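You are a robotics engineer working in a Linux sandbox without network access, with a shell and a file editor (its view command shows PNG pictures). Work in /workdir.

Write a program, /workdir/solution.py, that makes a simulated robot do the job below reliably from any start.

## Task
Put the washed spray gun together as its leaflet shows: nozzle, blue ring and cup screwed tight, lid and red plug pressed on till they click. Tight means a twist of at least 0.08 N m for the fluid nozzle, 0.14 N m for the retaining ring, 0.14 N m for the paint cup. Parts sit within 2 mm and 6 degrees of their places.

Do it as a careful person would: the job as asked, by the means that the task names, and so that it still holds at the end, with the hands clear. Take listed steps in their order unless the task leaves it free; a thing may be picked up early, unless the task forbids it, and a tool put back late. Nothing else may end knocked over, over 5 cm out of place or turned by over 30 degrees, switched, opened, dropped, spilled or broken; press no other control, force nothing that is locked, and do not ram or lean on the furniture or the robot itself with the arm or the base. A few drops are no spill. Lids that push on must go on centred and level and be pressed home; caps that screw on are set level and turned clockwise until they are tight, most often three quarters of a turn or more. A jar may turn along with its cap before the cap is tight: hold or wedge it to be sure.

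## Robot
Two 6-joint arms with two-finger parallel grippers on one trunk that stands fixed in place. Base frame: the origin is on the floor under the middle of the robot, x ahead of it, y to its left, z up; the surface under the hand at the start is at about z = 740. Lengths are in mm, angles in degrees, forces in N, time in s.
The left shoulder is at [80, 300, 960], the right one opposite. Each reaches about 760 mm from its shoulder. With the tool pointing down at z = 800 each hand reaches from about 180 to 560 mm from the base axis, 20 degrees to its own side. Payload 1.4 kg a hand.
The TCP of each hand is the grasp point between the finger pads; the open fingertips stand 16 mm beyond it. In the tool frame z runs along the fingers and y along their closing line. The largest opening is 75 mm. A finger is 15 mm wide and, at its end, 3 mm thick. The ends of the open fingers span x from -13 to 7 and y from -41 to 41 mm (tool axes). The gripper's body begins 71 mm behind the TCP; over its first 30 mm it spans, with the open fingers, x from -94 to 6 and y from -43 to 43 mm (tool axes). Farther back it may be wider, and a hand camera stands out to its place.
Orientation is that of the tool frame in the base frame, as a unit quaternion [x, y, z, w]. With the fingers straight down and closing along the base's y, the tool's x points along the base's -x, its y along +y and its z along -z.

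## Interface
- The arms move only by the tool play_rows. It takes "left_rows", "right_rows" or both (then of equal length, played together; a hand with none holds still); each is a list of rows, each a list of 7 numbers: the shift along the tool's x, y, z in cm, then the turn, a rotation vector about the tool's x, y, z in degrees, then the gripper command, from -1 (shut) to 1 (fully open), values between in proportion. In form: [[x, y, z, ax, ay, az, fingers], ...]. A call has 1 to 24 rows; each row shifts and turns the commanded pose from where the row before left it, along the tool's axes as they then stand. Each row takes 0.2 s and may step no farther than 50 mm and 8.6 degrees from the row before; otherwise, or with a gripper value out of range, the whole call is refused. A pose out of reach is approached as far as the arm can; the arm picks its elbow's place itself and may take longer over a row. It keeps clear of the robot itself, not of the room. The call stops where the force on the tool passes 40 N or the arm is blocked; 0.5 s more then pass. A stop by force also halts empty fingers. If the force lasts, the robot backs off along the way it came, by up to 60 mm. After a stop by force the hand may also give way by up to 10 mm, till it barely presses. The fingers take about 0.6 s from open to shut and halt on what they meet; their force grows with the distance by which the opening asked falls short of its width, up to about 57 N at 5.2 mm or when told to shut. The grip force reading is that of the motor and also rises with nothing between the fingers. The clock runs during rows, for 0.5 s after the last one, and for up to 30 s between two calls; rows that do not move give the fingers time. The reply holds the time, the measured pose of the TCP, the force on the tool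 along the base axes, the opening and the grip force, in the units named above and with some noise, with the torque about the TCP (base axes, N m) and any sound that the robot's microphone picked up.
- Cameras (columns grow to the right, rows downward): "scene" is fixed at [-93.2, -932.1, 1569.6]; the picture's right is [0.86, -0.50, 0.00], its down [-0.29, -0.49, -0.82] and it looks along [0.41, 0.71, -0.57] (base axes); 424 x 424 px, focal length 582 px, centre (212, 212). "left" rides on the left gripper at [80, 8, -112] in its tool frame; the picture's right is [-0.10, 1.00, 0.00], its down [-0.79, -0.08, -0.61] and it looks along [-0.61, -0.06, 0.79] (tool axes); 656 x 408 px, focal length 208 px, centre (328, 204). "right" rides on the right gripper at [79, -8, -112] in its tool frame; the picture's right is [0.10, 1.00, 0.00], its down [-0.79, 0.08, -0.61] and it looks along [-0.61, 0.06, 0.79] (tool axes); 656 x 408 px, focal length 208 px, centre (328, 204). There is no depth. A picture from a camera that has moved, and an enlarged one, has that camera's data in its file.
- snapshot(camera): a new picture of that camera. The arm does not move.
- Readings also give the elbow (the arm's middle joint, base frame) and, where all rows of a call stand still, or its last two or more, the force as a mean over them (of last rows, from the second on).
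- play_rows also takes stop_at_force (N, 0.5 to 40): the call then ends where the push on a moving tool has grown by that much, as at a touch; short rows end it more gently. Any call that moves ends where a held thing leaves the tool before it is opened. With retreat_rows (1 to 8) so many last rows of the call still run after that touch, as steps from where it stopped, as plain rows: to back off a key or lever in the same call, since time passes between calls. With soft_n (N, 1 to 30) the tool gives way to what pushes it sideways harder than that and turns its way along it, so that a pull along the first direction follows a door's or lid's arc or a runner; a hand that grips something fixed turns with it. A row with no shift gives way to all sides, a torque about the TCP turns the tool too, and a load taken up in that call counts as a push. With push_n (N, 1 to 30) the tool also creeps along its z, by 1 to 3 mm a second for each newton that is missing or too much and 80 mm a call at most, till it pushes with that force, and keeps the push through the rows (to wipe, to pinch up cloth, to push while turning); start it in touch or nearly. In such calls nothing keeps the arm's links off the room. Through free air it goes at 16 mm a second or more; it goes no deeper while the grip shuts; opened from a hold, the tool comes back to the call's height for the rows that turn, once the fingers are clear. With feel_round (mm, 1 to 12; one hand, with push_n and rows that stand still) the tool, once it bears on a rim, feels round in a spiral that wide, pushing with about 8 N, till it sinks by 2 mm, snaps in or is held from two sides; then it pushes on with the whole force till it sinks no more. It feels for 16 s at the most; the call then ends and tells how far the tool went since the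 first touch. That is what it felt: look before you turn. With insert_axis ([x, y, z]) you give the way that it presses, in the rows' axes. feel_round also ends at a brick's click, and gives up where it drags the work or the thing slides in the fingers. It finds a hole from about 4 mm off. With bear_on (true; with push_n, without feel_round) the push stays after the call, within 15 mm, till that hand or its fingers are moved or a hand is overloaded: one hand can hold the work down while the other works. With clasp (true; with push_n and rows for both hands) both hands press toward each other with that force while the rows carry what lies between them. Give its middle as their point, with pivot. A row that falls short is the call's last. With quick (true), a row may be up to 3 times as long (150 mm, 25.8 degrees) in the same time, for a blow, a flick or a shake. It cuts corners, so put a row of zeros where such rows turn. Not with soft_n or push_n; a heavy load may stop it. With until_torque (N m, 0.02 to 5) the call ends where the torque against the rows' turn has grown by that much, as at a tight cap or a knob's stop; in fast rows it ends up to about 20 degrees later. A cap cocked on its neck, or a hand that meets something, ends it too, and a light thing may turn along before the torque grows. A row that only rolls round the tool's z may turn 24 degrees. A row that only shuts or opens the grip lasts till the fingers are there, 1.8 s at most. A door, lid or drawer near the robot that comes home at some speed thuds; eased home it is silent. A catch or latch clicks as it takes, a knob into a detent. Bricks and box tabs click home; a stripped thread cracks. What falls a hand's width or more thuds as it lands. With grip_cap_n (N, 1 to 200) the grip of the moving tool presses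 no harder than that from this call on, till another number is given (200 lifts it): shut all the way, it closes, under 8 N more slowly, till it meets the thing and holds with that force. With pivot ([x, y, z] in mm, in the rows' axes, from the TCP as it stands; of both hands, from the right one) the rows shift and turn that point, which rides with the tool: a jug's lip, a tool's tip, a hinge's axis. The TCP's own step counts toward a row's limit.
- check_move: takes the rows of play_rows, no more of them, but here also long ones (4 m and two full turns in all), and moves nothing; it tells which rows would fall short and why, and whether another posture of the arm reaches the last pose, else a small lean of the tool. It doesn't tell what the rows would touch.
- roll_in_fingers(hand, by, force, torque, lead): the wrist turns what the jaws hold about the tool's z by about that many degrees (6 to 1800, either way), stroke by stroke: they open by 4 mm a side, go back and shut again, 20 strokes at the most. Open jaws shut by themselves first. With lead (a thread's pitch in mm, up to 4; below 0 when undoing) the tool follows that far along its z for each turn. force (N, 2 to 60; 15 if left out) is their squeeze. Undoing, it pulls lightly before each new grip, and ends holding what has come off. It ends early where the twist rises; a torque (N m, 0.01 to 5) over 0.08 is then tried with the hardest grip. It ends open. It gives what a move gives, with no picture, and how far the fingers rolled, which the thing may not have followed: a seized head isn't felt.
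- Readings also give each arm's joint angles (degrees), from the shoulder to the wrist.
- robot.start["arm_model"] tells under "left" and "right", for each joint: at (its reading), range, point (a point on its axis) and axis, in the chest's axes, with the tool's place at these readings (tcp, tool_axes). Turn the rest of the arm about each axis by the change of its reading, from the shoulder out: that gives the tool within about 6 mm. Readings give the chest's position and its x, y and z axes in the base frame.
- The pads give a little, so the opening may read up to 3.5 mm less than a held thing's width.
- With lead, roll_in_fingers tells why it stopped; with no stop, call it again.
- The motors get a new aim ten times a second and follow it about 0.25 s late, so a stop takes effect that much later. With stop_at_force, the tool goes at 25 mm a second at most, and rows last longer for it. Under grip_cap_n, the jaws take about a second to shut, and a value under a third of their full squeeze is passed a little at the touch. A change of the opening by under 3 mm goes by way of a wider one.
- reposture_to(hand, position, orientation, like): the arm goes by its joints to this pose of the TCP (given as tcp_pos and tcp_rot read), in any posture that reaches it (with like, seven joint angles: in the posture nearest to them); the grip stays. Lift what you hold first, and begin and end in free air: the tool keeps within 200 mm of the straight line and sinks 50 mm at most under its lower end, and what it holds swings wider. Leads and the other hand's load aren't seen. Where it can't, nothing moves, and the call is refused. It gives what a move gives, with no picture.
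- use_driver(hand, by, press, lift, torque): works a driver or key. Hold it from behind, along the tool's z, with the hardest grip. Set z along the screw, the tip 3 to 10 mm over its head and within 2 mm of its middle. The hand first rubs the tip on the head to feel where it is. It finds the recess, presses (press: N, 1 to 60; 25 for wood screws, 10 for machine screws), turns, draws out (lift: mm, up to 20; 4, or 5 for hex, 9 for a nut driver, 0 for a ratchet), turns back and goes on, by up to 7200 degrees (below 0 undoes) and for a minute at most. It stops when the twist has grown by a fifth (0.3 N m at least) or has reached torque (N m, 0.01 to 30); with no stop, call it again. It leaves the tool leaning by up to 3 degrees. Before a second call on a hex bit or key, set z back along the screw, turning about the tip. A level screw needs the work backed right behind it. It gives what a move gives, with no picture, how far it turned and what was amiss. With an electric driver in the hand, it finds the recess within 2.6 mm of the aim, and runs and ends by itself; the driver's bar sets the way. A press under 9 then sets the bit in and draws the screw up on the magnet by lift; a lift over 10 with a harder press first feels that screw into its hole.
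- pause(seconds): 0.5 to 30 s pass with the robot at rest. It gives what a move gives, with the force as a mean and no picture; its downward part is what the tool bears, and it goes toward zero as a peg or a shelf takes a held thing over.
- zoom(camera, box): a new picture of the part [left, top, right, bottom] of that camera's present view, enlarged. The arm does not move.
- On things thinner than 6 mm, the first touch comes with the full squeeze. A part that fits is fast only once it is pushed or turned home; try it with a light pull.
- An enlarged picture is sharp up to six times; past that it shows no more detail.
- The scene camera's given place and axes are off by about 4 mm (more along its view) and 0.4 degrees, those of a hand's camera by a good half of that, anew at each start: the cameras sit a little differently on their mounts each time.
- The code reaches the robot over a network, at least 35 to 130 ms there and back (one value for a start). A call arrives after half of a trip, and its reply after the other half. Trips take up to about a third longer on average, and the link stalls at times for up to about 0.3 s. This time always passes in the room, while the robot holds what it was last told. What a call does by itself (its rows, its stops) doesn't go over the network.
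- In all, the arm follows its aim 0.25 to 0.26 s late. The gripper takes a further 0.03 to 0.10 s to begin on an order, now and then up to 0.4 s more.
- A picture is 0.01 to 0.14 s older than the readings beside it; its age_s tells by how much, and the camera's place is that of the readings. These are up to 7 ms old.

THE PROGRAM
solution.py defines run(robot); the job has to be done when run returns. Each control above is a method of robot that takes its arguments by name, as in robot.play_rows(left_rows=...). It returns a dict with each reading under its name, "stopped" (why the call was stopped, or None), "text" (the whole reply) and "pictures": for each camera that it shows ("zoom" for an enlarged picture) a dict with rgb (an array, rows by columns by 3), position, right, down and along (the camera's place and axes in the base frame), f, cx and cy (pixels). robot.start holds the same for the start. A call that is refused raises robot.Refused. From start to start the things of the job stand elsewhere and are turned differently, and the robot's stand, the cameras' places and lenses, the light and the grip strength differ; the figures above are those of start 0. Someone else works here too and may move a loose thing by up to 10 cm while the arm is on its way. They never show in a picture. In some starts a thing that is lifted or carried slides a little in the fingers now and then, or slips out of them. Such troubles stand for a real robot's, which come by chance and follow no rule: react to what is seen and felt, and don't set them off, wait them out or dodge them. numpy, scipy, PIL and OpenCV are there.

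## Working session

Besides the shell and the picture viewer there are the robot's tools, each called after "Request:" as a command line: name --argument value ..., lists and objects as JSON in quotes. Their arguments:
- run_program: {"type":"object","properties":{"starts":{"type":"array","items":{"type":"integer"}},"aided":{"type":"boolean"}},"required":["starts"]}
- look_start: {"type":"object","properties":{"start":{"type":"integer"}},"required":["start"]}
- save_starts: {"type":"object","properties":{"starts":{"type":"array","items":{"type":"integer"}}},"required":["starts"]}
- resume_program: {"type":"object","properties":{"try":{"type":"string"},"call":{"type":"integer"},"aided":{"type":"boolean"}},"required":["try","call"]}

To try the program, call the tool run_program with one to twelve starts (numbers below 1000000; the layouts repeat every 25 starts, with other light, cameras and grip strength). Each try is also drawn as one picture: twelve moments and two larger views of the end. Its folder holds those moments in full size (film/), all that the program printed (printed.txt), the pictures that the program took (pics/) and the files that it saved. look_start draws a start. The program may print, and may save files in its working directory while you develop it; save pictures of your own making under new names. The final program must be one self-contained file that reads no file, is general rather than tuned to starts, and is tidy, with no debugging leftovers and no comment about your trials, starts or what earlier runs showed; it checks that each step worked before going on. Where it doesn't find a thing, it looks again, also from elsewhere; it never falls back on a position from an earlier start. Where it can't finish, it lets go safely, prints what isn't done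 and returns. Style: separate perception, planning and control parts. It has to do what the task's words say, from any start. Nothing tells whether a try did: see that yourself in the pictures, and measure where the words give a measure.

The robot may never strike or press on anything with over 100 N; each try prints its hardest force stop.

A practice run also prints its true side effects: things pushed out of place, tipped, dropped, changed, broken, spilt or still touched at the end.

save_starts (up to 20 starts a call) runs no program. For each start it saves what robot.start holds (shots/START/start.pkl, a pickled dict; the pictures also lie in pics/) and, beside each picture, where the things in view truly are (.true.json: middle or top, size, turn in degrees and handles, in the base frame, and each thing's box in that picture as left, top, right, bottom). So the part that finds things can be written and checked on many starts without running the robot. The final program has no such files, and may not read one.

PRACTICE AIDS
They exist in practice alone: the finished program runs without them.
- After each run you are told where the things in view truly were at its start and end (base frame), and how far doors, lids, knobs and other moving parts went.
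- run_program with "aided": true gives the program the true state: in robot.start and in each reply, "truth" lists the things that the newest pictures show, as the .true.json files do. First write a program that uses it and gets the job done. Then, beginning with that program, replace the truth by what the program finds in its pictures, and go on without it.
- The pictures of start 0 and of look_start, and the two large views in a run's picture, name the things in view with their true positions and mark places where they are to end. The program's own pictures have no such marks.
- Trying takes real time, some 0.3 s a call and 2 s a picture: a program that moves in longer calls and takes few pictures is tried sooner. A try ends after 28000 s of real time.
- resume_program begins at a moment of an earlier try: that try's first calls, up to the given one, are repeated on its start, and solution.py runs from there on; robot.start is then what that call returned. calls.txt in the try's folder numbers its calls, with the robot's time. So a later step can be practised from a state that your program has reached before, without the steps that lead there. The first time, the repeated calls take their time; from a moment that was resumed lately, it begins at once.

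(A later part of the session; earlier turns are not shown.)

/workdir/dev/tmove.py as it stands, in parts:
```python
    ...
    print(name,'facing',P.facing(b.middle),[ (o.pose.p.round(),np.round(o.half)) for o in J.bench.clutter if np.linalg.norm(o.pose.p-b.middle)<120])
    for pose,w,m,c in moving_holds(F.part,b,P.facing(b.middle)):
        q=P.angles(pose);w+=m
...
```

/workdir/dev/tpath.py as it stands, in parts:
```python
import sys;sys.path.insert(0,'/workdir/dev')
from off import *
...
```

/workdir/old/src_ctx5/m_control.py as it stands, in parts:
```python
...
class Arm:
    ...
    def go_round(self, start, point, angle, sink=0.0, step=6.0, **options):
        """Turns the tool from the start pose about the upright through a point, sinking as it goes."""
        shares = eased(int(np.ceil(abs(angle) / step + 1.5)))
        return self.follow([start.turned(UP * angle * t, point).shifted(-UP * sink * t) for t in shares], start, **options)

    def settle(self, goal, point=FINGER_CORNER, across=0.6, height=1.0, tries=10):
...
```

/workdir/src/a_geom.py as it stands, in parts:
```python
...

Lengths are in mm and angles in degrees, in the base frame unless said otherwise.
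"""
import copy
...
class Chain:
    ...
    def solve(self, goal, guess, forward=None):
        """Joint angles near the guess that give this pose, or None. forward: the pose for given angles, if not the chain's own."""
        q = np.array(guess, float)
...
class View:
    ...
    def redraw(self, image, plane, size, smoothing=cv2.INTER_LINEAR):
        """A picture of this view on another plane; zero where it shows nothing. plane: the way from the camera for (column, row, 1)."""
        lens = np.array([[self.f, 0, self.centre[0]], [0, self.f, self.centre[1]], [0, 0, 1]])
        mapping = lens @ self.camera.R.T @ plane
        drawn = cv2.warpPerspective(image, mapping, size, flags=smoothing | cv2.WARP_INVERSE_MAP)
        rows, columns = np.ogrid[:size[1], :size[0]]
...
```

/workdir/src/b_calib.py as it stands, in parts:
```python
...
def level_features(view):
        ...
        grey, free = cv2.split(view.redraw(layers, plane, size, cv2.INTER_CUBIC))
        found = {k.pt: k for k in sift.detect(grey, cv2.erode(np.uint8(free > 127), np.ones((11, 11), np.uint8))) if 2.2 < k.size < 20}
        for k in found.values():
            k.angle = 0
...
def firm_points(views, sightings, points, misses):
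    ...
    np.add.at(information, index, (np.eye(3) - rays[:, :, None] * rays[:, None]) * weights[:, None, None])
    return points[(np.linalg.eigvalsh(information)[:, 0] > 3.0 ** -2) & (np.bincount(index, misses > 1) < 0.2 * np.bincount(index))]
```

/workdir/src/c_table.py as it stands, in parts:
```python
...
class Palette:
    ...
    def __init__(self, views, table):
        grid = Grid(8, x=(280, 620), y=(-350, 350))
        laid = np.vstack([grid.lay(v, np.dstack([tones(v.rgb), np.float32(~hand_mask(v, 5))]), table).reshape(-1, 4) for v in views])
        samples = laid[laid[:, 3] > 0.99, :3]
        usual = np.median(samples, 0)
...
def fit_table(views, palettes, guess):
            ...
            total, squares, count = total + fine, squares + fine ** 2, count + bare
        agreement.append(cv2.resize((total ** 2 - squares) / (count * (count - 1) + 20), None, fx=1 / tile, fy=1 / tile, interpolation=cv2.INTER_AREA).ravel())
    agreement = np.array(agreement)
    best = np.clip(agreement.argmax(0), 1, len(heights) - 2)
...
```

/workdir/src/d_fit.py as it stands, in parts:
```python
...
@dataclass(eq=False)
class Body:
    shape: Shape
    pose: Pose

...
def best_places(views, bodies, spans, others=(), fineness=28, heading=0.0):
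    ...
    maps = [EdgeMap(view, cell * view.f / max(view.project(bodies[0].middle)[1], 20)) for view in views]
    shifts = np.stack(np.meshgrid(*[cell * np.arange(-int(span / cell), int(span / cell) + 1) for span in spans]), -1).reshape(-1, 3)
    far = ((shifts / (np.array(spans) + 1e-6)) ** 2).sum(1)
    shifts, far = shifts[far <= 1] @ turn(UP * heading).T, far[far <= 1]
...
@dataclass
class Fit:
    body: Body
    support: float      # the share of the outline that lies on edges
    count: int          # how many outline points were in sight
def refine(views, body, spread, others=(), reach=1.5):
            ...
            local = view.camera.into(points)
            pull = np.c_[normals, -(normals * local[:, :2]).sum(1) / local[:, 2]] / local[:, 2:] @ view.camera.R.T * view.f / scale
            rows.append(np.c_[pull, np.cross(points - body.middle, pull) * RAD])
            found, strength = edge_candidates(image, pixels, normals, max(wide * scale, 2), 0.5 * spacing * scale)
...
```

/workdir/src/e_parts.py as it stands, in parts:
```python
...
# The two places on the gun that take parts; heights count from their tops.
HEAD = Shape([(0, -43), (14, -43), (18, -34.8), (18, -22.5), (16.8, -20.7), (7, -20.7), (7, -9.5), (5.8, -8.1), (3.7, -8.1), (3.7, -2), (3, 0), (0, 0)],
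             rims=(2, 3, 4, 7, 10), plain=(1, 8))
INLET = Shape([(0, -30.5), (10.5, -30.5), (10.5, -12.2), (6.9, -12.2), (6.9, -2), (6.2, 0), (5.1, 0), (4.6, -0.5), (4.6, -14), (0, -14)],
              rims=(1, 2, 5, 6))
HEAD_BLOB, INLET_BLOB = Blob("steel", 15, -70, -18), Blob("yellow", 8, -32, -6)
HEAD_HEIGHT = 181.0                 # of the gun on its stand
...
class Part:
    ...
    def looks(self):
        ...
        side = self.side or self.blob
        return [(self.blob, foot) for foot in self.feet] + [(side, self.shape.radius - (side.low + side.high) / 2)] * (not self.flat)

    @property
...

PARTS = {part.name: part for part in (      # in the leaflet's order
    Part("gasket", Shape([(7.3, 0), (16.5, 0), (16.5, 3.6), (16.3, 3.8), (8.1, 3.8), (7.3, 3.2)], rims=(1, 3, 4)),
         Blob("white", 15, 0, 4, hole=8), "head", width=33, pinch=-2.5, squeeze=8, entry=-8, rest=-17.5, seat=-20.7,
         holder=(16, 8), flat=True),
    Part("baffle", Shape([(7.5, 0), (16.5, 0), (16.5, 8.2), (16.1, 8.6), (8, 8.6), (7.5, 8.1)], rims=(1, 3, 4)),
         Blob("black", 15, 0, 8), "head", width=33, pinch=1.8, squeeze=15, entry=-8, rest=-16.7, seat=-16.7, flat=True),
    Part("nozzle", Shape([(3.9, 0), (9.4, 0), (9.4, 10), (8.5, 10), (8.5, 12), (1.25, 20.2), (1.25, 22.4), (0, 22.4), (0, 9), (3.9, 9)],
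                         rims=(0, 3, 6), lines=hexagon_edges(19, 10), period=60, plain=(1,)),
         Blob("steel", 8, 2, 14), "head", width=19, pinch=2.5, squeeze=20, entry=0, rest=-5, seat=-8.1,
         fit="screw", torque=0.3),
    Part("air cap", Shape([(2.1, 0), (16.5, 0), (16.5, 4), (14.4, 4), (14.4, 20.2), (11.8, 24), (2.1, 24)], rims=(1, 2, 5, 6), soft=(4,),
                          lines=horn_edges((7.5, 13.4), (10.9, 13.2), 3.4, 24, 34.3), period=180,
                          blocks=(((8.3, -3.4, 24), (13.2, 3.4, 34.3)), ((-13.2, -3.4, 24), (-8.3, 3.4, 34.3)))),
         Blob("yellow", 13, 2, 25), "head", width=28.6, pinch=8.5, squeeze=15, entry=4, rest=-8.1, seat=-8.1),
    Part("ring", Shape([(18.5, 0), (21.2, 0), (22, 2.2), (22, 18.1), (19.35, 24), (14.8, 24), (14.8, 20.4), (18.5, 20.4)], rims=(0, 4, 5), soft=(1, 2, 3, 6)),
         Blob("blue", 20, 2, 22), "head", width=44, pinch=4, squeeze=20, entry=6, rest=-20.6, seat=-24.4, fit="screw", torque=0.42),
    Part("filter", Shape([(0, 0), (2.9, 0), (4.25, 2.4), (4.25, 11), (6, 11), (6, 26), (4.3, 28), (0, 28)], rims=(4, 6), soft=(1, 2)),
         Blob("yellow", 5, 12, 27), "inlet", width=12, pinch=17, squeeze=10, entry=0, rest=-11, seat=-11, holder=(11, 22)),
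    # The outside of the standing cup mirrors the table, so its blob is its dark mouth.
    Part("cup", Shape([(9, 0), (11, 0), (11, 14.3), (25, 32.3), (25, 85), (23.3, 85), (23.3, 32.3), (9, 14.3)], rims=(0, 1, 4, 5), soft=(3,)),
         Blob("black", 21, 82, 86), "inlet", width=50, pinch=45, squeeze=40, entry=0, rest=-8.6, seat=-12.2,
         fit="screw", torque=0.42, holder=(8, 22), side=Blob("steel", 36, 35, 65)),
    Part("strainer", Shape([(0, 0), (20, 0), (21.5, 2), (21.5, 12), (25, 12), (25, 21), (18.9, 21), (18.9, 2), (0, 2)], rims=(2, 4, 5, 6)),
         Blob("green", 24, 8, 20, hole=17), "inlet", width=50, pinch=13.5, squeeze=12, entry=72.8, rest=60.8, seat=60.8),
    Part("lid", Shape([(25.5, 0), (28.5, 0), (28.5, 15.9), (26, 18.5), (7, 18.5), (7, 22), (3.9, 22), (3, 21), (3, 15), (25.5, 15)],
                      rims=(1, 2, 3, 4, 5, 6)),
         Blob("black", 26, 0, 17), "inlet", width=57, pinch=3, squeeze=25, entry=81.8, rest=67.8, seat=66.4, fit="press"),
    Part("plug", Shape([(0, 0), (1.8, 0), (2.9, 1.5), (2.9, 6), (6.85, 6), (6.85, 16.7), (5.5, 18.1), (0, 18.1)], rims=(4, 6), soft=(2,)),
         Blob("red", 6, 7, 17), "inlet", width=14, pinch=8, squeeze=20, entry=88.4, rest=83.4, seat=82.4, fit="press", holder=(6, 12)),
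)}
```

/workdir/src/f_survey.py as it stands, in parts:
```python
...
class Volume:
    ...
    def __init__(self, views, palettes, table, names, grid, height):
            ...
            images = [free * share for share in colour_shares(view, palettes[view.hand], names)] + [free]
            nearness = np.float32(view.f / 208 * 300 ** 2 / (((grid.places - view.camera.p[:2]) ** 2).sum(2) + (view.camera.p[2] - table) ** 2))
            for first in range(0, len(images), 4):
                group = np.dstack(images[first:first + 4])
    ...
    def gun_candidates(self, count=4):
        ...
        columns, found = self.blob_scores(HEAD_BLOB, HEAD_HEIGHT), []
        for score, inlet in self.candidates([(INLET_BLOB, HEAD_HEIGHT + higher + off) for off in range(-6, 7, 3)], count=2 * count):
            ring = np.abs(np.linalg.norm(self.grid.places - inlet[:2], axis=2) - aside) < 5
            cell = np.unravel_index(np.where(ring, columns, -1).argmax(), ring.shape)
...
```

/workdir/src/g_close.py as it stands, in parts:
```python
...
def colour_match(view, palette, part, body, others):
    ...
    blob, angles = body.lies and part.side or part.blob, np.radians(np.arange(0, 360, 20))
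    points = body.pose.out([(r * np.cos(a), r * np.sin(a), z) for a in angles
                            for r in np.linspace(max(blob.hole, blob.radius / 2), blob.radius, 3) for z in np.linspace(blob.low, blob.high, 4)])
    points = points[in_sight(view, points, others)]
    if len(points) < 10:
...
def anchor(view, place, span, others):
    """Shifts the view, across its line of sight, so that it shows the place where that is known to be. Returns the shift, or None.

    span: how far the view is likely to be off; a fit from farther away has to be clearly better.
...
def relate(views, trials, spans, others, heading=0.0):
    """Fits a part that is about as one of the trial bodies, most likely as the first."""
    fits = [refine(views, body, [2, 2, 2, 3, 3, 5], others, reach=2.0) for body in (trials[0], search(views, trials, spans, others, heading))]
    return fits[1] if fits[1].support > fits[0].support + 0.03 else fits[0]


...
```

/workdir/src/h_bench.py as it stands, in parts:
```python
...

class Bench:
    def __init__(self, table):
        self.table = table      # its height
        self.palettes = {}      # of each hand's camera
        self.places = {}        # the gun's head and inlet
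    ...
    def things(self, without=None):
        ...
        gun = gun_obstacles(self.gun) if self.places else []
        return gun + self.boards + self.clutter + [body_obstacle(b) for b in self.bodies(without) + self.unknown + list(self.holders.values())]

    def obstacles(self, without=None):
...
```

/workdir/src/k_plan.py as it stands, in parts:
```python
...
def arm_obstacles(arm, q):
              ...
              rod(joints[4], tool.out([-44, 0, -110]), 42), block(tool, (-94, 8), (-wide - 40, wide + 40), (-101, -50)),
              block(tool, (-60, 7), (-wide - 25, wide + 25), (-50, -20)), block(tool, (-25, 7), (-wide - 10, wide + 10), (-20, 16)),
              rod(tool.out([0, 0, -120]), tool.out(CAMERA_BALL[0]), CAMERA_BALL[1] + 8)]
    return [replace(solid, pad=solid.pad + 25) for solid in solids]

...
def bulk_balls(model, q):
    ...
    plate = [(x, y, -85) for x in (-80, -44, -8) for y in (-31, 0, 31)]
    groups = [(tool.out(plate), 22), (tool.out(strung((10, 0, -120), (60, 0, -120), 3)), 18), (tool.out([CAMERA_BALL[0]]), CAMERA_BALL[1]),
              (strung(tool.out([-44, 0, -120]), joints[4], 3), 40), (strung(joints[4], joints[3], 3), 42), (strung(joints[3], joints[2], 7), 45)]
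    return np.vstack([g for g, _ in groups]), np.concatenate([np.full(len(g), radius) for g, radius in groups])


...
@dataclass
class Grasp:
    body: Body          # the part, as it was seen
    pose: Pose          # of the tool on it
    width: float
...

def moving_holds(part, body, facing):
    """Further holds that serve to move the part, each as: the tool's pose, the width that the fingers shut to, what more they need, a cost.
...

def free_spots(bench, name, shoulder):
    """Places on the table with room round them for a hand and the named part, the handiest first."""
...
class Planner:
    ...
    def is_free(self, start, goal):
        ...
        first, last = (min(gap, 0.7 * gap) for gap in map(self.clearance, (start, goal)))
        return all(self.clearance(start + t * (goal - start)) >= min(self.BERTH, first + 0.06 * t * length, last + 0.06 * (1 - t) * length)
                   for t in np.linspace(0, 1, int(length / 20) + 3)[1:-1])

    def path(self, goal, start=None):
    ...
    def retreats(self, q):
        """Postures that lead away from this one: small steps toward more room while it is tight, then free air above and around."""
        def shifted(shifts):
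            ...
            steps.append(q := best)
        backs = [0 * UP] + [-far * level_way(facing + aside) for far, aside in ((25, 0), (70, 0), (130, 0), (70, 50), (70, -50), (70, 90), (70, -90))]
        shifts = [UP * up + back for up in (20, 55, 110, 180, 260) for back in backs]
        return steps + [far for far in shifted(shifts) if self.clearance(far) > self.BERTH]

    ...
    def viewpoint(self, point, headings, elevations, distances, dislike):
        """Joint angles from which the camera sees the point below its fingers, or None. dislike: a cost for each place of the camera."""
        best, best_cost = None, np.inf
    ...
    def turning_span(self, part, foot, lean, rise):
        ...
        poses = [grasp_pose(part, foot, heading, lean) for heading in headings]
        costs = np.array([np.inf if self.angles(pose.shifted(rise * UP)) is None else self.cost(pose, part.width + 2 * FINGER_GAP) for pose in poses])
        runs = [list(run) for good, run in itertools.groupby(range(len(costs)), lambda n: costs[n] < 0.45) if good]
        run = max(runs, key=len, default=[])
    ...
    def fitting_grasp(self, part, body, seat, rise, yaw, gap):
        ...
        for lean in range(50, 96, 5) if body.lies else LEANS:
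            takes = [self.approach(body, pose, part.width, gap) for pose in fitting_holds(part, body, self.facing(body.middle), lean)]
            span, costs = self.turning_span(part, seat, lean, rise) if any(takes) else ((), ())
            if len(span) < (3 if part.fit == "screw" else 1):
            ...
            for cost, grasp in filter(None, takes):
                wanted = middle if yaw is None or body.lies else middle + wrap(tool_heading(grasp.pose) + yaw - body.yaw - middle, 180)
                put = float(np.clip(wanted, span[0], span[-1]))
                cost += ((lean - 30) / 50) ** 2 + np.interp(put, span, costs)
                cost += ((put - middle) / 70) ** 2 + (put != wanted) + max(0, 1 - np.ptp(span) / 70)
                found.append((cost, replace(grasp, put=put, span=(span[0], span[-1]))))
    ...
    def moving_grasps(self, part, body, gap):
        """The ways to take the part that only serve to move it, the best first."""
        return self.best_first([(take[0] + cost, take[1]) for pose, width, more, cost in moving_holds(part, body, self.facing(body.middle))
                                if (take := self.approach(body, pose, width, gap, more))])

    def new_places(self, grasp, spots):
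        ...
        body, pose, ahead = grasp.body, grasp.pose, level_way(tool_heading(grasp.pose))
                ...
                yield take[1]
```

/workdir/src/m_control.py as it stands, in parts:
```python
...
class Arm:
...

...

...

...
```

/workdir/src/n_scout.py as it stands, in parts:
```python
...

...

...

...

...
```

```bash
cd /workdir && cp -r src old/src_ctx9b && cat > /tmp/e3.py <<'EOF'
import sys; sys.path.insert(0,'/workdir/dev')
from ed import *
# ---- a_geom
sub('a_geom','''Lengths are in mm and angles in degrees, in the base frame unless said otherwise.
"""''','''Perception calibrates the arms from their own pictures, finds the gun and its parts, and fits their outlines to close views.
Planning chooses grasps, viewpoints and free paths. Control takes each part to the gun while the other hand's camera watches,
sets, screws or presses it on, and checks that it sits before the job goes on to the next.

Lengths are in mm and angles in degrees, in the base frame unless said otherwise.
"""''')
sub('a_geom','''"""Joint angles near the guess that give this pose, or None. forward: the pose for given angles, if not the chain's own."""''','''"""Joint angles near the guess that give this pose, or None. forward: stands in for the chain's own poses."""''')
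sub('a_geom','''"""A picture of this view on another plane; zero where it shows nothing. plane: the way from the camera for (column, row, 1)."""''','''"""A picture of this view on another plane; zero where it shows nothing.

        plane: the matrix that gives the way from the camera for (column, row, 1).
        """''')
# ---- b_calib
sub('b_calib','''        found = {k.pt: k for k in sift.detect(grey, cv2.erode(np.uint8(free > 127), np.ones((11, 11), np.uint8))) if 2.2 < k.size < 20}
''','''        usable = cv2.erode(np.uint8(free > 127), np.ones((11, 11), np.uint8))
        found = {k.pt: k for k in sift.detect(grey, usable) if 2.2 < k.size < 20}
''')
sub('b_calib','''    return points[(np.linalg.eigvalsh(information)[:, 0] > 3.0 ** -2) & (np.bincount(index, misses > 1) < 0.2 * np.bincount(index))]''','''    agreed = np.bincount(index, misses > 1) < 0.2 * np.bincount(index)
    return points[agreed & (np.linalg.eigvalsh(information)[:, 0] > 3.0 ** -2)]''')
# ---- c_table
sub('c_table','''        laid = np.vstack([grid.lay(v, np.dstack([tones(v.rgb), np.float32(~hand_mask(v, 5))]), table).reshape(-1, 4) for v in views])
''','''        images = (np.dstack([tones(v.rgb), np.float32(~hand_mask(v, 5))]) for v in views)
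        laid = np.vstack([grid.lay(v, image, table).reshape(-1, 4) for v, image in zip(views, images)])
''')
sub('c_table','''        agreement.append(cv2.resize((total ** 2 - squares) / (count * (count - 1) + 20), None, fx=1 / tile, fy=1 / tile, interpolation=cv2.INTER_AREA).ravel())
''','''        alike = (total ** 2 - squares) / (count * (count - 1) + 20)
        agreement.append(cv2.resize(alike, None, fx=1 / tile, fy=1 / tile, interpolation=cv2.INTER_AREA).ravel())
''')
# ---- d_fit
sub('d_fit','''    shifts = np.stack(np.meshgrid(*[cell * np.arange(-int(span / cell), int(span / cell) + 1) for span in spans]), -1).reshape(-1, 3)
''','''    steps = [cell * np.arange(-int(span / cell), int(span / cell) + 1) for span in spans]
    shifts = np.stack(np.meshgrid(*steps), -1).reshape(-1, 3)
''')
sub('d_fit','''            pull = np.c_[normals, -(normals * local[:, :2]).sum(1) / local[:, 2]] / local[:, 2:] @ view.camera.R.T * view.f / scale
''','''            across = np.c_[normals, -(normals * local[:, :2]).sum(1) / local[:, 2]] / local[:, 2:]
            pull = across @ view.camera.R.T * view.f / scale
''')
sub('d_fit','''class Body:
    shape: Shape''','''class Body:
    """A shape at a pose."""
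    shape: Shape''')
sub('d_fit','''class Fit:
    body: Body''','''class Fit:
    """A body as it was found in pictures."""
    body: Body''')
# ---- e_parts
span('e_parts','HEAD = Shape(','HEAD_BLOB, INLET','''HEAD = Shape([(0, -43), (14, -43), (18, -34.8), (18, -22.5), (16.8, -20.7), (7, -20.7), (7, -9.5), (5.8, -8.1), (3.7, -8.1),
              (3.7, -2), (3, 0), (0, 0)], rims=(2, 3, 4, 7, 10), plain=(1, 8))
INLET = Shape([(0, -30.5), (10.5, -30.5), (10.5, -12.2), (6.9, -12.2), (6.9, -2), (6.2, 0), (5.1, 0), (4.6, -0.5), (4.6, -14),
               (0, -14)], rims=(1, 2, 5, 6))
''')
sub('e_parts','''        return [(self.blob, foot) for foot in self.feet] + [(side, self.shape.radius - (side.low + side.high) / 2)] * (not self.flat)
''','''        fallen = [] if self.flat else [(side, self.shape.radius - (side.low + side.high) / 2)]
        return [(self.blob, foot) for foot in self.feet] + fallen
''')
span('e_parts','PARTS = {part.name',None,'''PARTS = {part.name: part for part in (      # in the leaflet's order
    Part("gasket",
         Shape([(7.3, 0), (16.5, 0), (16.5, 3.6), (16.3, 3.8), (8.1, 3.8), (7.3, 3.2)], rims=(1, 3, 4)),
         Blob("white", 15, 0, 4, hole=8), "head", width=33, pinch=-2.5, squeeze=8, entry=-8, rest=-17.5, seat=-20.7,
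         holder=(16, 8), flat=True),
    Part("baffle",
         Shape([(7.5, 0), (16.5, 0), (16.5, 8.2), (16.1, 8.6), (8, 8.6), (7.5, 8.1)], rims=(1, 3, 4)),
         Blob("black", 15, 0, 8), "head", width=33, pinch=1.8, squeeze=15, entry=-8, rest=-16.7, seat=-16.7, flat=True),
    Part("nozzle",
         Shape([(3.9, 0), (9.4, 0), (9.4, 10), (8.5, 10), (8.5, 12), (1.25, 20.2), (1.25, 22.4), (0, 22.4), (0, 9), (3.9, 9)],
               rims=(0, 3, 6), lines=hexagon_edges(19, 10), period=60, plain=(1,)),
         Blob("steel", 8, 2, 14), "head", width=19, pinch=2.5, squeeze=20, entry=0, rest=-5, seat=-8.1,
         fit="screw", torque=0.3),
    Part("air cap",
         Shape([(2.1, 0), (16.5, 0), (16.5, 4), (14.4, 4), (14.4, 20.2), (11.8, 24), (2.1, 24)], rims=(1, 2, 5, 6), soft=(4,),
               lines=horn_edges((7.5, 13.4), (10.9, 13.2), 3.4, 24, 34.3), period=180,
               blocks=(((8.3, -3.4, 24), (13.2, 3.4, 34.3)), ((-13.2, -3.4, 24), (-8.3, 3.4, 34.3)))),
         Blob("yellow", 13, 2, 25), "head", width=28.6, pinch=8.5, squeeze=15, entry=4, rest=-8.1, seat=-8.1),
    Part("ring",
         Shape([(18.5, 0), (21.2, 0), (22, 2.2), (22, 18.1), (19.35, 24), (14.8, 24), (14.8, 20.4), (18.5, 20.4)],
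               rims=(0, 4, 5), soft=(1, 2, 3, 6)),
         Blob("blue", 20, 2, 22), "head", width=44, pinch=4, squeeze=20, entry=6, rest=-20.6, seat=-24.4,
         fit="screw", torque=0.42),
    Part("filter",
         Shape([(0, 0), (2.9, 0), (4.25, 2.4), (4.25, 11), (6, 11), (6, 26), (4.3, 28), (0, 28)], rims=(4, 6), soft=(1, 2)),
         Blob("yellow", 5, 12, 27), "inlet", width=12, pinch=17, squeeze=10, entry=0, rest=-11, seat=-11, holder=(11, 22)),
    Part("cup",     # its outside mirrors the table, so as it stands its blob is its dark mouth
         Shape([(9, 0), (11, 0), (11, 14.3), (25, 32.3), (25, 85), (23.3, 85), (23.3, 32.3), (9, 14.3)],
               rims=(0, 1, 4, 5), soft=(3,)),
         Blob("black", 21, 82, 86), "inlet", width=50, pinch=45, squeeze=40, entry=0, rest=-8.6, seat=-12.2,
         fit="screw", torque=0.42, holder=(8, 22), side=Blob("steel", 36, 35, 65)),
    Part("strainer",
         Shape([(0, 0), (20, 0), (21.5, 2), (21.5, 12), (25, 12), (25, 21), (18.9, 21), (18.9, 2), (0, 2)], rims=(2, 4, 5, 6)),
         Blob("green", 24, 8, 20, hole=17), "inlet", width=50, pinch=13.5, squeeze=12, entry=72.8, rest=60.8, seat=60.8),
    Part("lid",
         Shape([(25.5, 0), (28.5, 0), (28.5, 15.9), (26, 18.5), (7, 18.5), (7, 22), (3.9, 22), (3, 21), (3, 15), (25.5, 15)],
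               rims=(1, 2, 3, 4, 5, 6)),
         Blob("black", 26, 0, 17), "inlet", width=57, pinch=3, squeeze=25, entry=81.8, rest=67.8, seat=66.4, fit="press"),
    Part("plug",
         Shape([(0, 0), (1.8, 0), (2.9, 1.5), (2.9, 6), (6.85, 6), (6.85, 16.7), (5.5, 18.1), (0, 18.1)],
               rims=(4, 6), soft=(2,)),
         Blob("red", 6, 7, 17), "inlet", width=14, pinch=8, squeeze=20, entry=88.4, rest=83.4, seat=82.4,
         fit="press", holder=(6, 12)),
)}
''')
# ---- f_survey
sub('f_survey','''            nearness = np.float32(view.f / 208 * 300 ** 2 / (((grid.places - view.camera.p[:2]) ** 2).sum(2) + (view.camera.p[2] - table) ** 2))
''','''            square = ((grid.places - view.camera.p[:2]) ** 2).sum(2) + (view.camera.p[2] - table) ** 2
            nearness = np.float32(view.f / 208 * 300 ** 2 / square)
''')
sub('f_survey','''        for score, inlet in self.candidates([(INLET_BLOB, HEAD_HEIGHT + higher + off) for off in range(-6, 7, 3)], count=2 * count):
''','''        looks = [(INLET_BLOB, HEAD_HEIGHT + higher + off) for off in range(-6, 7, 3)]
        for score, inlet in self.candidates(looks, count=2 * count):
''')
# ---- g_close
sub('g_close','''    points = body.pose.out([(r * np.cos(a), r * np.sin(a), z) for a in angles
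                            for r in np.linspace(max(blob.hole, blob.radius / 2), blob.radius, 3) for z in np.linspace(blob.low, blob.high, 4)])
''','''    radii, heights = np.linspace(max(blob.hole, blob.radius / 2), blob.radius, 3), np.linspace(blob.low, blob.high, 4)
    points = body.pose.out([(r * np.cos(a), r * np.sin(a), z) for a in angles for r in radii for z in heights])
''')
sub('g_close','''"""Shifts the view, across its line of sight, so that it shows the place where that is known to be. Returns the shift, or None.
''','''"""Shifts the view across its line of sight, till it shows the place where that is known to be. Returns the shift, or None.
''')
sub('g_close','''    fits = [refine(views, body, [2, 2, 2, 3, 3, 5], others, reach=2.0) for body in (trials[0], search(views, trials, spans, others, heading))]
    return fits[1] if fits[1].support > fits[0].support + 0.03 else fits[0]
''','''    starts = trials[0], search(views, trials, spans, others, heading)
    expected, found = (refine(views, body, [2, 2, 2, 3, 3, 5], others, reach=2.0) for body in starts)
    return found if found.support > expected.support + 0.03 else expected
''')
# ---- h_bench
sub('h_bench','''        return gun + self.boards + self.clutter + [body_obstacle(b) for b in self.bodies(without) + self.unknown + list(self.holders.values())]
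''','''        bodies = self.bodies(without) + self.unknown + list(self.holders.values())
        return gun + self.boards + self.clutter + [body_obstacle(body) for body in bodies]
''')
sub('h_bench','''class Bench:
''','''class Bench:
    """The table and all that has been seen on it."""

''')
# ---- k_plan
sub('k_plan','''              block(tool, (-60, 7), (-wide - 25, wide + 25), (-50, -20)), block(tool, (-25, 7), (-wide - 10, wide + 10), (-20, 16)),
''','''              block(tool, (-60, 7), (-wide - 25, wide + 25), (-50, -20)),
              block(tool, (-25, 7), (-wide - 10, wide + 10), (-20, 16)),
''')
span('k_plan','    groups = [(tool.out(plate), 22)','    return np.vstack([g for','''    groups = [(tool.out(plate), 22), (tool.out(strung((10, 0, -120), (60, 0, -120), 3)), 18),
              (tool.out([CAMERA_BALL[0]]), CAMERA_BALL[1]), (strung(tool.out([-44, 0, -120]), joints[4], 3), 40),
              (strung(joints[4], joints[3], 3), 42), (strung(joints[3], joints[2], 7), 45)]
''')
sub('k_plan','''class Grasp:
    body: Body ''','''class Grasp:
    """A way to take a part."""
    body: Body ''')
span('k_plan','def moving_holds(part','def free_spots','''def standing_holds(part, body, facing):
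    """Holds that serve to move a standing part; the fingers may stop short of its middle.

    Each is: the tool's pose, the width that the fingers shut to, how much wider they have to open, and a cost.
    """
    high, width = replace(part, pinch=part.highest_pinch), 2 * part.shape.radius if part.by_flats else part.width
    leans, headings, holds = (0, 15, 30, 40, 45, 50, 53, 56, 58), facing + np.arange(-110, 111, 10), []
    for lean, heading, short in itertools.product(leans, headings, (0, 0.07, 0.14, 0.2)):
        pose = grasp_pose(high, body.pose.p - short * width * level_way(heading), heading, lean)
        holds.append((pose.turned(swing(UP, body.axis), body.pose.p), width, 0, 10 * short))
    return holds


def lying_holds(part, body, facing):
    """Such holds for a part that has fallen over; the fingers may take it by its ends, or askew and turn it as they shut."""
    length, waist = part.shape.top, body.pose.out([0, 0, part.waist])
    if body.on_head:
        ways = [(heading, waist, part.width, 0, 0) for heading in facing + np.arange(-100, 101, 20)]
    else:
        ways = [(bearing(body.axis) + way + askew, waist, part.width, 20 * np.tan(abs(askew) * RAD), abs(askew) / 12)
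                for way in (0, 180) for askew in (0, -13, 13, -26, 26, -39, 39)]
        ways += [(bearing(body.axis) + way, body.middle, length, 0, 1) for way in (90, -90) if length < 60]
    holds = []
    for (heading, point, width, more, cost), lean in itertools.product(ways, (-42, -34, *range(-20, 31, 10), 37, 43, 50)):
        axes = tool_axes(heading, lean)
        pose = kept_over(body.lowest, Pose(point - axes @ [0, 0, 11], axes))
        holds.append((pose, width, more, cost + 3 * (body.on_head and lean > -30)))
    return holds


''')
sub('k_plan','''        return all(self.clearance(start + t * (goal - start)) >= min(self.BERTH, first + 0.06 * t * length, last + 0.06 * (1 - t) * length)
                   for t in np.linspace(0, 1, int(length / 20) + 3)[1:-1])
''','''        shares = np.linspace(0, 1, int(length / 20) + 3)[1:-1]
        berths = np.minimum(first + 0.06 * shares * length, last + 0.06 * (1 - shares) * length).clip(max=self.BERTH)
        return all(self.clearance(start + t * (goal - start)) >= berth for t, berth in zip(shares, berths))
''')
sub('k_plan','''"""Postures that lead away from this one: small steps toward more room while it is tight, then free air above and around."""''','''"""Postures that lead away from this one: small steps toward more room while it is tight, then free air around."""''')
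sub('k_plan','''        backs = [0 * UP] + [-far * level_way(facing + aside) for far, aside in ((25, 0), (70, 0), (130, 0), (70, 50), (70, -50), (70, 90), (70, -90))]
        shifts = [UP * up + back for up in (20, 55, 110, 180, 260) for back in backs]
''','''        backs = ((0, 0), (25, 0), (70, 0), (130, 0), (70, 50), (70, -50), (70, 90), (70, -90))
        shifts = [UP * up - far * level_way(facing + aside) for up in (20, 55, 110, 180, 260) for far, aside in backs]
''')
sub('k_plan','''"""Joint angles from which the camera sees the point below its fingers, or None. dislike: a cost for each place of the camera."""''','''"""Joint angles from which the camera sees the point below its fingers, or None. dislike: a cost for its place."""''')
sub('k_plan','''        costs = np.array([np.inf if self.angles(pose.shifted(rise * UP)) is None else self.cost(pose, part.width + 2 * FINGER_GAP) for pose in poses])
''','''        opening = part.width + 2 * FINGER_GAP
        costs = np.array([np.inf if self.angles(pose.shifted(rise * UP)) is None else self.cost(pose, opening) for pose in poses])
''')
sub('k_plan','''            takes = [self.approach(body, pose, part.width, gap) for pose in fitting_holds(part, body, self.facing(body.middle), lean)]
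''','''            holds = fitting_holds(part, body, self.facing(body.middle), lean)
            takes = [self.approach(body, pose, part.width, gap) for pose in holds]
''')
sub('k_plan','''                wanted = middle if yaw is None or body.lies else middle + wrap(tool_heading(grasp.pose) + yaw - body.yaw - middle, 180)
''','''                wanted = middle
                if yaw is not None and not body.lies:
                    wanted += wrap(tool_heading(grasp.pose) + yaw - body.yaw - middle, 180)
''')
sub('k_plan','''        return self.best_first([(take[0] + cost, take[1]) for pose, width, more, cost in moving_holds(part, body, self.facing(body.middle))
''','''        holds = (lying_holds if body.lies else standing_holds)(part, body, self.facing(body.middle))
        return self.best_first([(take[0] + cost, take[1]) for pose, width, more, cost in holds
''')
sub('k_plan','''"""The same grasp at those of these spots where the hand can leave the part. One on its head is laid on its side, if it can be."""''','''"""The same grasp at those spots where the hand can leave the part. One on its head is laid on its side if it can be."""''')
sub('k_plan','''            if take := self.approach(body.turned(twist).shifted(shift), pose.turned(twist, body.middle).shifted(shift), grasp.width, FINGER_GAP):
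''','''            there = pose.turned(twist, body.middle).shifted(shift)
            if take := self.approach(body.turned(twist).shifted(shift), there, grasp.width, FINGER_GAP):
''')
# ---- m_control
sub('m_control','''"""The same way with more rows where they would be too long, or where the joints stray fast from their readings and so lag."""''','''"""The same way with more rows where they would be too long, or where the joints stray fast from their readings."""''')
sub('m_control','''            step, stray = self.chain.pose(a).inverse() @ self.chain.pose(b), np.abs(self.model.errors(b) - self.model.errors(a)).max()
''','''            step = self.chain.pose(a).inverse() @ self.chain.pose(b)
            stray = np.abs(self.model.errors(b) - self.model.errors(a)).max()
''')
sub('m_control','''    def joint_rows(self, start, goal, step):
''','''    def joint_rows(self, start, goal, step):
        """Joint angles, a row each, for a straight way between two postures on which no row is longer than the step."""
''')
sub('m_control','''            if all(np.linalg.norm(b.p - a.p) <= step and np.linalg.norm(rotvec(b.R @ a.R.T)) <= step * 3 / 16 for a, b in zip(poses, poses[1:])):
''','''            if all(np.linalg.norm(b.p - a.p) <= step and np.linalg.norm(rotvec(b.R @ a.R.T)) <= step * 3 / 16
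                   for a, b in zip(poses, poses[1:])):
''')
sub('m_control','''        poses = [start.turned(UP * angle * t, point).shifted(-UP * sink * t) for t in eased(int(np.ceil(abs(angle) / step + 1.5)))]
''','''        shares = eased(int(np.ceil(abs(angle) / step + 1.5)))
        poses = [start.turned(UP * angle * t, point).shifted(-UP * sink * t) for t in shares]
''')
sub('m_control','''"""Brings a point of the tool to its place in the goal pose; each move scatters, so it may take several. Returns the miss."""''','''"""Brings a point of the tool to its place in the goal pose, in several moves since each scatters. Returns the miss."""''')
# ---- n_scout
sub('n_scout','''                planner = self.mover.planner(arm)
                q = planner.angles(Pose((np.array([x, y, z]) + shift) * [1, side, 1], tool_axes(side * heading, lean, side * roll)))
''','''                planner, place = self.mover.planner(arm), (np.array([x, y, z]) + shift) * [1, side, 1]
                q = planner.angles(Pose(place, tool_axes(side * heading, lean, side * roll)))
''')
sub('n_scout','''    def find_gun(self, volume):
''','''    def find_gun(self, volume):
        """Takes the first guess at the gun's head and inlet that a close look with both hands bears out."""
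''')
sub('n_scout','''                if min(fit.support for fit in fits.values()) > FAIR_SUPPORT and np.hypot(np.hypot(*apart[:2]) - aside, apart[2] - higher) < 4:
''','''                miss = np.hypot(np.hypot(*apart[:2]) - aside, apart[2] - higher)
                if miss < 4 and min(fit.support for fit in fits.values()) > FAIR_SUPPORT:
''')
sub('n_scout','''    def find_parts(self, volume):
''','''    def find_parts(self, volume):
        """Finds the loose parts that are not where the bench has them, and what else stands on the table."""
''')
sub('n_scout','''        bench.unknown = [a for a in bench.unknown if all(np.hypot(*(a.middle - b.middle)[:2]) > a.shape.radius + 25 for b in bench.bodies())]
''','''        bench.unknown = [thing for thing in bench.unknown
                         if all(np.hypot(*(thing.middle - body.middle)[:2]) > thing.shape.radius + 25 for body in bench.bodies())]
''')
sub('n_scout','''        guesses = volume.guesses([part for name, part in PARTS.items() if name not in bench.loose and name not in bench.fitted], fixed | known)
''','''        missing = [part for name, part in PARTS.items() if name not in bench.loose and name not in bench.fitted]
        guesses = volume.guesses(missing, fixed | known)
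''')
sub('n_scout','''                places[:0] = [place for score, place in gains.candidates(PARTS[name].looks, known | volume.unseen, 3) if score > 0.04]
''','''                new = gains.candidates(PARTS[name].looks, known | volume.unseen, 3)
                places[:0] = [place for score, place in new if score > 0.04]
''')
sub('n_scout','''"""Fits of the part near a place, from more sides the less sure they are. Once work has begun, it may well have fallen over."""''','''"""Fits of the part near a place, from more sides the less sure they are. Once work has begun, it may have fallen over."""''')
sub('n_scout','''        radius = body.shape.reach + span
        ball = body.middle + radius * np.vstack([np.eye(3), -np.eye(3)])
''','''        radius = body.shape.reach + span
''')
sub('n_scout','''            if np.linalg.norm(line) > 360 or angle_between(line, -UP) < 25 or dislike(wide.camera.p) > 0.3 or not in_sight(wide, ball).all():
''','''            if not has_in_view(wide, body.middle, radius, 360, 25) or dislike(wide.camera.p) > 0.3:
''')
sub('n_scout','''            line = body.middle - wide.camera.p
''','')
span('n_scout','''        wide = arm.wide_view()
        line = point - wide.camera.p''','''            self.mover.rest(self.mover.other(arm))
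            if not self.aim_camera(arm, point, (-10''','''        if not has_in_view(arm.wide_view(), point, 15, 300, 45):
''')
sub('n_scout','''class Scout:
''','''def has_in_view(view, point, radius, farthest, least_slant):
    """Whether a view shows all of the ball round a point, from near enough and not too much from above."""
    line, ball = point - view.camera.p, point + radius * np.vstack([np.eye(3), -np.eye(3)])
    return np.linalg.norm(line) <= farthest and angle_between(line, -UP) >= least_slant and in_sight(view, ball).all()


class Scout:
''')
sub('n_scout','''"""Trims an arm, and its view, by a place on the gun; the less the arm has moved since it last saw that, the less it can be off."""''','''"""Trims an arm and its view by a place on the gun; the less it has moved since it saw that, the less it can be off."""''')
# ---- o_fitter
sub('o_fitter','''"""A hand, its grasp, and that grasp at a handier place, if possible one from which the part can be taken to the gun; or None."""''','''"""A hand, its grasp, and that grasp at a handier place, at best one from which the part can go to the gun; or None."""''')
sub('o_fitter','''        if name == self.part.name or self.part.seat + shape.top < self.hover + 10 or np.hypot(*(body.middle - self.seat)[:2]) > 150:
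''','''        tall = self.part.seat + shape.top >= self.hover + 10
        if name == self.part.name or not tall or np.hypot(*(body.middle - self.seat)[:2]) > 150:
''')
sub('o_fitter','''    def pick(self, arm, grasp):
''','''    def pick(self, arm, grasp):
        """Takes the loose part, after a look from above it and another from between the fingers, and lifts it."""
''')
sub('o_fitter','''        arm.feel_way(arm.raised(16) if in_holder(self.part, body, self.bench.table) else arm.tool.shifted(16 * unit(grasp.lift) + UP))
''','''        held_fast = in_holder(self.part, body, self.bench.table)
        arm.feel_way(arm.raised(16) if held_fast else arm.tool.shifted(16 * unit(grasp.lift) + UP))
'''.replace('held_fast','straight_up'))
sub('o_fitter','''        self.grasp = Grasp(body, self.arm.tool, self.part.width, self.part.width + 2 * FINGER_GAP, 50 * UP, (low + high) / 2, (low, high))
''','''        self.grasp = Grasp(body, self.arm.tool, self.part.width, self.opening, 50 * UP, (low + high) / 2, (low, high))
''')
sub('o_fitter','''    def planner(self, arm):
''','''    @property
    def opening(self):
        """Of the fingers round the part at the gun."""
        return self.part.width + 2 * FINGER_GAP

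    def planner(self, arm):
''')
s=open('/workdir/src/o_fitter.py').read()
s=s.replace('arm.set_opening(self.part.width + 2 * FINGER_GAP)','arm.set_opening(self.opening)').replace('arm.set_opening(part.width + 2 * FINGER_GAP)','arm.set_opening(self.opening)')
open('/workdir/src/o_fitter.py','w').write(s)
sub('o_fitter','''        self.arm.go_round(start, self.arm.held.pose.p, self.grasp.span[0] - tool_heading(start), free=False, until_torque=self.part.torque)
''','''        angle = self.grasp.span[0] - tool_heading(start)
        self.arm.go_round(start, self.arm.held.pose.p, angle, free=False, until_torque=self.part.torque)
''')
sub('o_fitter','''        self.reach_down(grasp_pose(part, foot, middle + part.by_flats * wrap(body.yaw - middle, 60), lean), lift + self.seat - foot)
''','''        heading = middle + part.by_flats * wrap(body.yaw - middle, 60)
        self.reach_down(grasp_pose(part, foot, heading, lean), lift + self.seat - foot)
''')
sub('o_fitter','''            self.bench.fitted[part.name] = Body(part.shape, upright([*(body.pose.p if loosely else self.seat)[:2], self.seat[2]], body.yaw))
''','''            x, y, _ = body.pose.p if loosely else self.seat
            self.bench.fitted[part.name] = Body(part.shape, upright([x, y, self.seat[2]], body.yaw))
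''')
sub('o_fitter','''    def sits(self, body):
''','''    def sits(self, body):
        """Whether a body is where the part should end."""
''')
sub('o_fitter','''    def is_seated(self):
''','''    def is_seated(self):
        """Looks whether the part sits as it should, and notes how it stands."""
''')
sub('o_fitter','''    def bring(self):
''','''    def bring(self):
        """Carries the held part to just over its place, and finds how it lies in the fingers."""
''')
# ---- p_job
sub('p_job','''"""Tries a step with the fitter's part till it works, or an earlier part has to be done again. Ends with the hand empty."""''','''"""Tries a step with the fitter's part till it works or an earlier part has to be redone. Ends with the hand empty."""''')
sub('p_job','''"""After some trouble: gets the hands into free air, and forgets what may no longer be so. afresh: a held part is put away."""''','''"""After trouble: gets the hands into free air, and forgets what may no longer be so. afresh: a held part is put away."""''')
sub('p_job','''class Job:
''','''class Job:
    """Fits the parts in the leaflet's order, and deals with what goes wrong on the way."""

''')
sub('p_job','''    def carry_out(self):
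''','''    def carry_out(self):
        """Does as much of the job as can be done, and prints what is left."""
''')
EOF
python3 /tmp/e3.py && awk 'length>130 {print FILENAME":"FNR": "$0}' src/*.py; sh build.sh; sed -i 's/moving_holds(F.part/(lying_holds if b.lies else standing_holds)(F.part/' dev/tmove.py; python3 dev/tpath.py | cut -c1-200; grep -n "FINGER_GAP" src/o_fitter.py
```

```text
863 [ 496.14 -152.41  770.24] [ 516.8 -184.8  760.4] (np.float64(0.943502363883681), np.float64(14.276146096256923)) (np.float64(14.823285463009455), np.float64(14.276146096256923))
864 [ 496.2  -152.55  785.71] [ 516.87 -184.93  775.89] (np.float64(11.293018879220002), np.float64(28.192005492101984)) (np.float64(19.18758286403109), np.float64(28.192005492101984))
865 [ 503.44 -156.45  825.67] [ 524.5  -189.14  817.88] (np.float64(-5.071048660359551), np.float64(44.42213317141831)) (np.float64(3.3096325696049296), np.float64(44.42213317141831))
14 [(array([ 484., -152.,  786.]), np.float64(14.8), True), (array([ 472., -152.,  786.]), np.float64(16.4), True), (array([ 406., -174.,  806.]), np.float64(22.9), False), (array([ 349., -194.,  806.
[array([ 2.16, 60.8 , 69.06, 59.19, 55.53, 73.14]), array([ -4.1 ,  34.94, 114.46,  43.67,  56.97,  65.99]), array([-12.37, -24.18, 119.61,  53.07,  84.52,  -3.11])]
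10 [(array([ 494., -164.,  846.]), np.float64(2.6), True), (array([ 428., -186.,  866.]), np.float64(19.0), False), (array([ 371., -204.,  866.]), np.float64(73.3), False), (array([ 468., -229.,  866.
None
36:        return self.part.width + 2 * FINGER_GAP
48:        for arm, gap in itertools.product(self.mover.nearest_first(body.middle), (FINGER_GAP, 3.5)):
56:        for gap, arm in itertools.product((FINGER_GAP, 3.5, 2.0), self.mover.nearest_first(body.middle)):
72:        return not any(any(Planner(arm, obstacles).moving_grasps(PARTS[name], body, FINGER_GAP)) for arm in self.mover.arms)
```

```bash
cd /workdir && cat > /tmp/e4.py <<'EOF'
import sys; sys.path.insert(0,'/workdir/dev')
from ed import *
sub('p_job','''            self.try_to("get clear", self.recover, fitter, attempt % 2 or attempt == attempts - 1)
        if fitter.holds:
            self.try_to(f"set the {name} down", fitter.abandon)
''','''            afresh = attempt % 2 == 1 or attempt == attempts - 1
            self.try_to("get clear", self.recover, fitter, afresh)
            if afresh and fitter.holds:
                self.try_to(f"set the {name} down", fitter.abandon)
''')
EOF
python3 /tmp/e4.py && sh build.sh
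```

```text
(no output)
```

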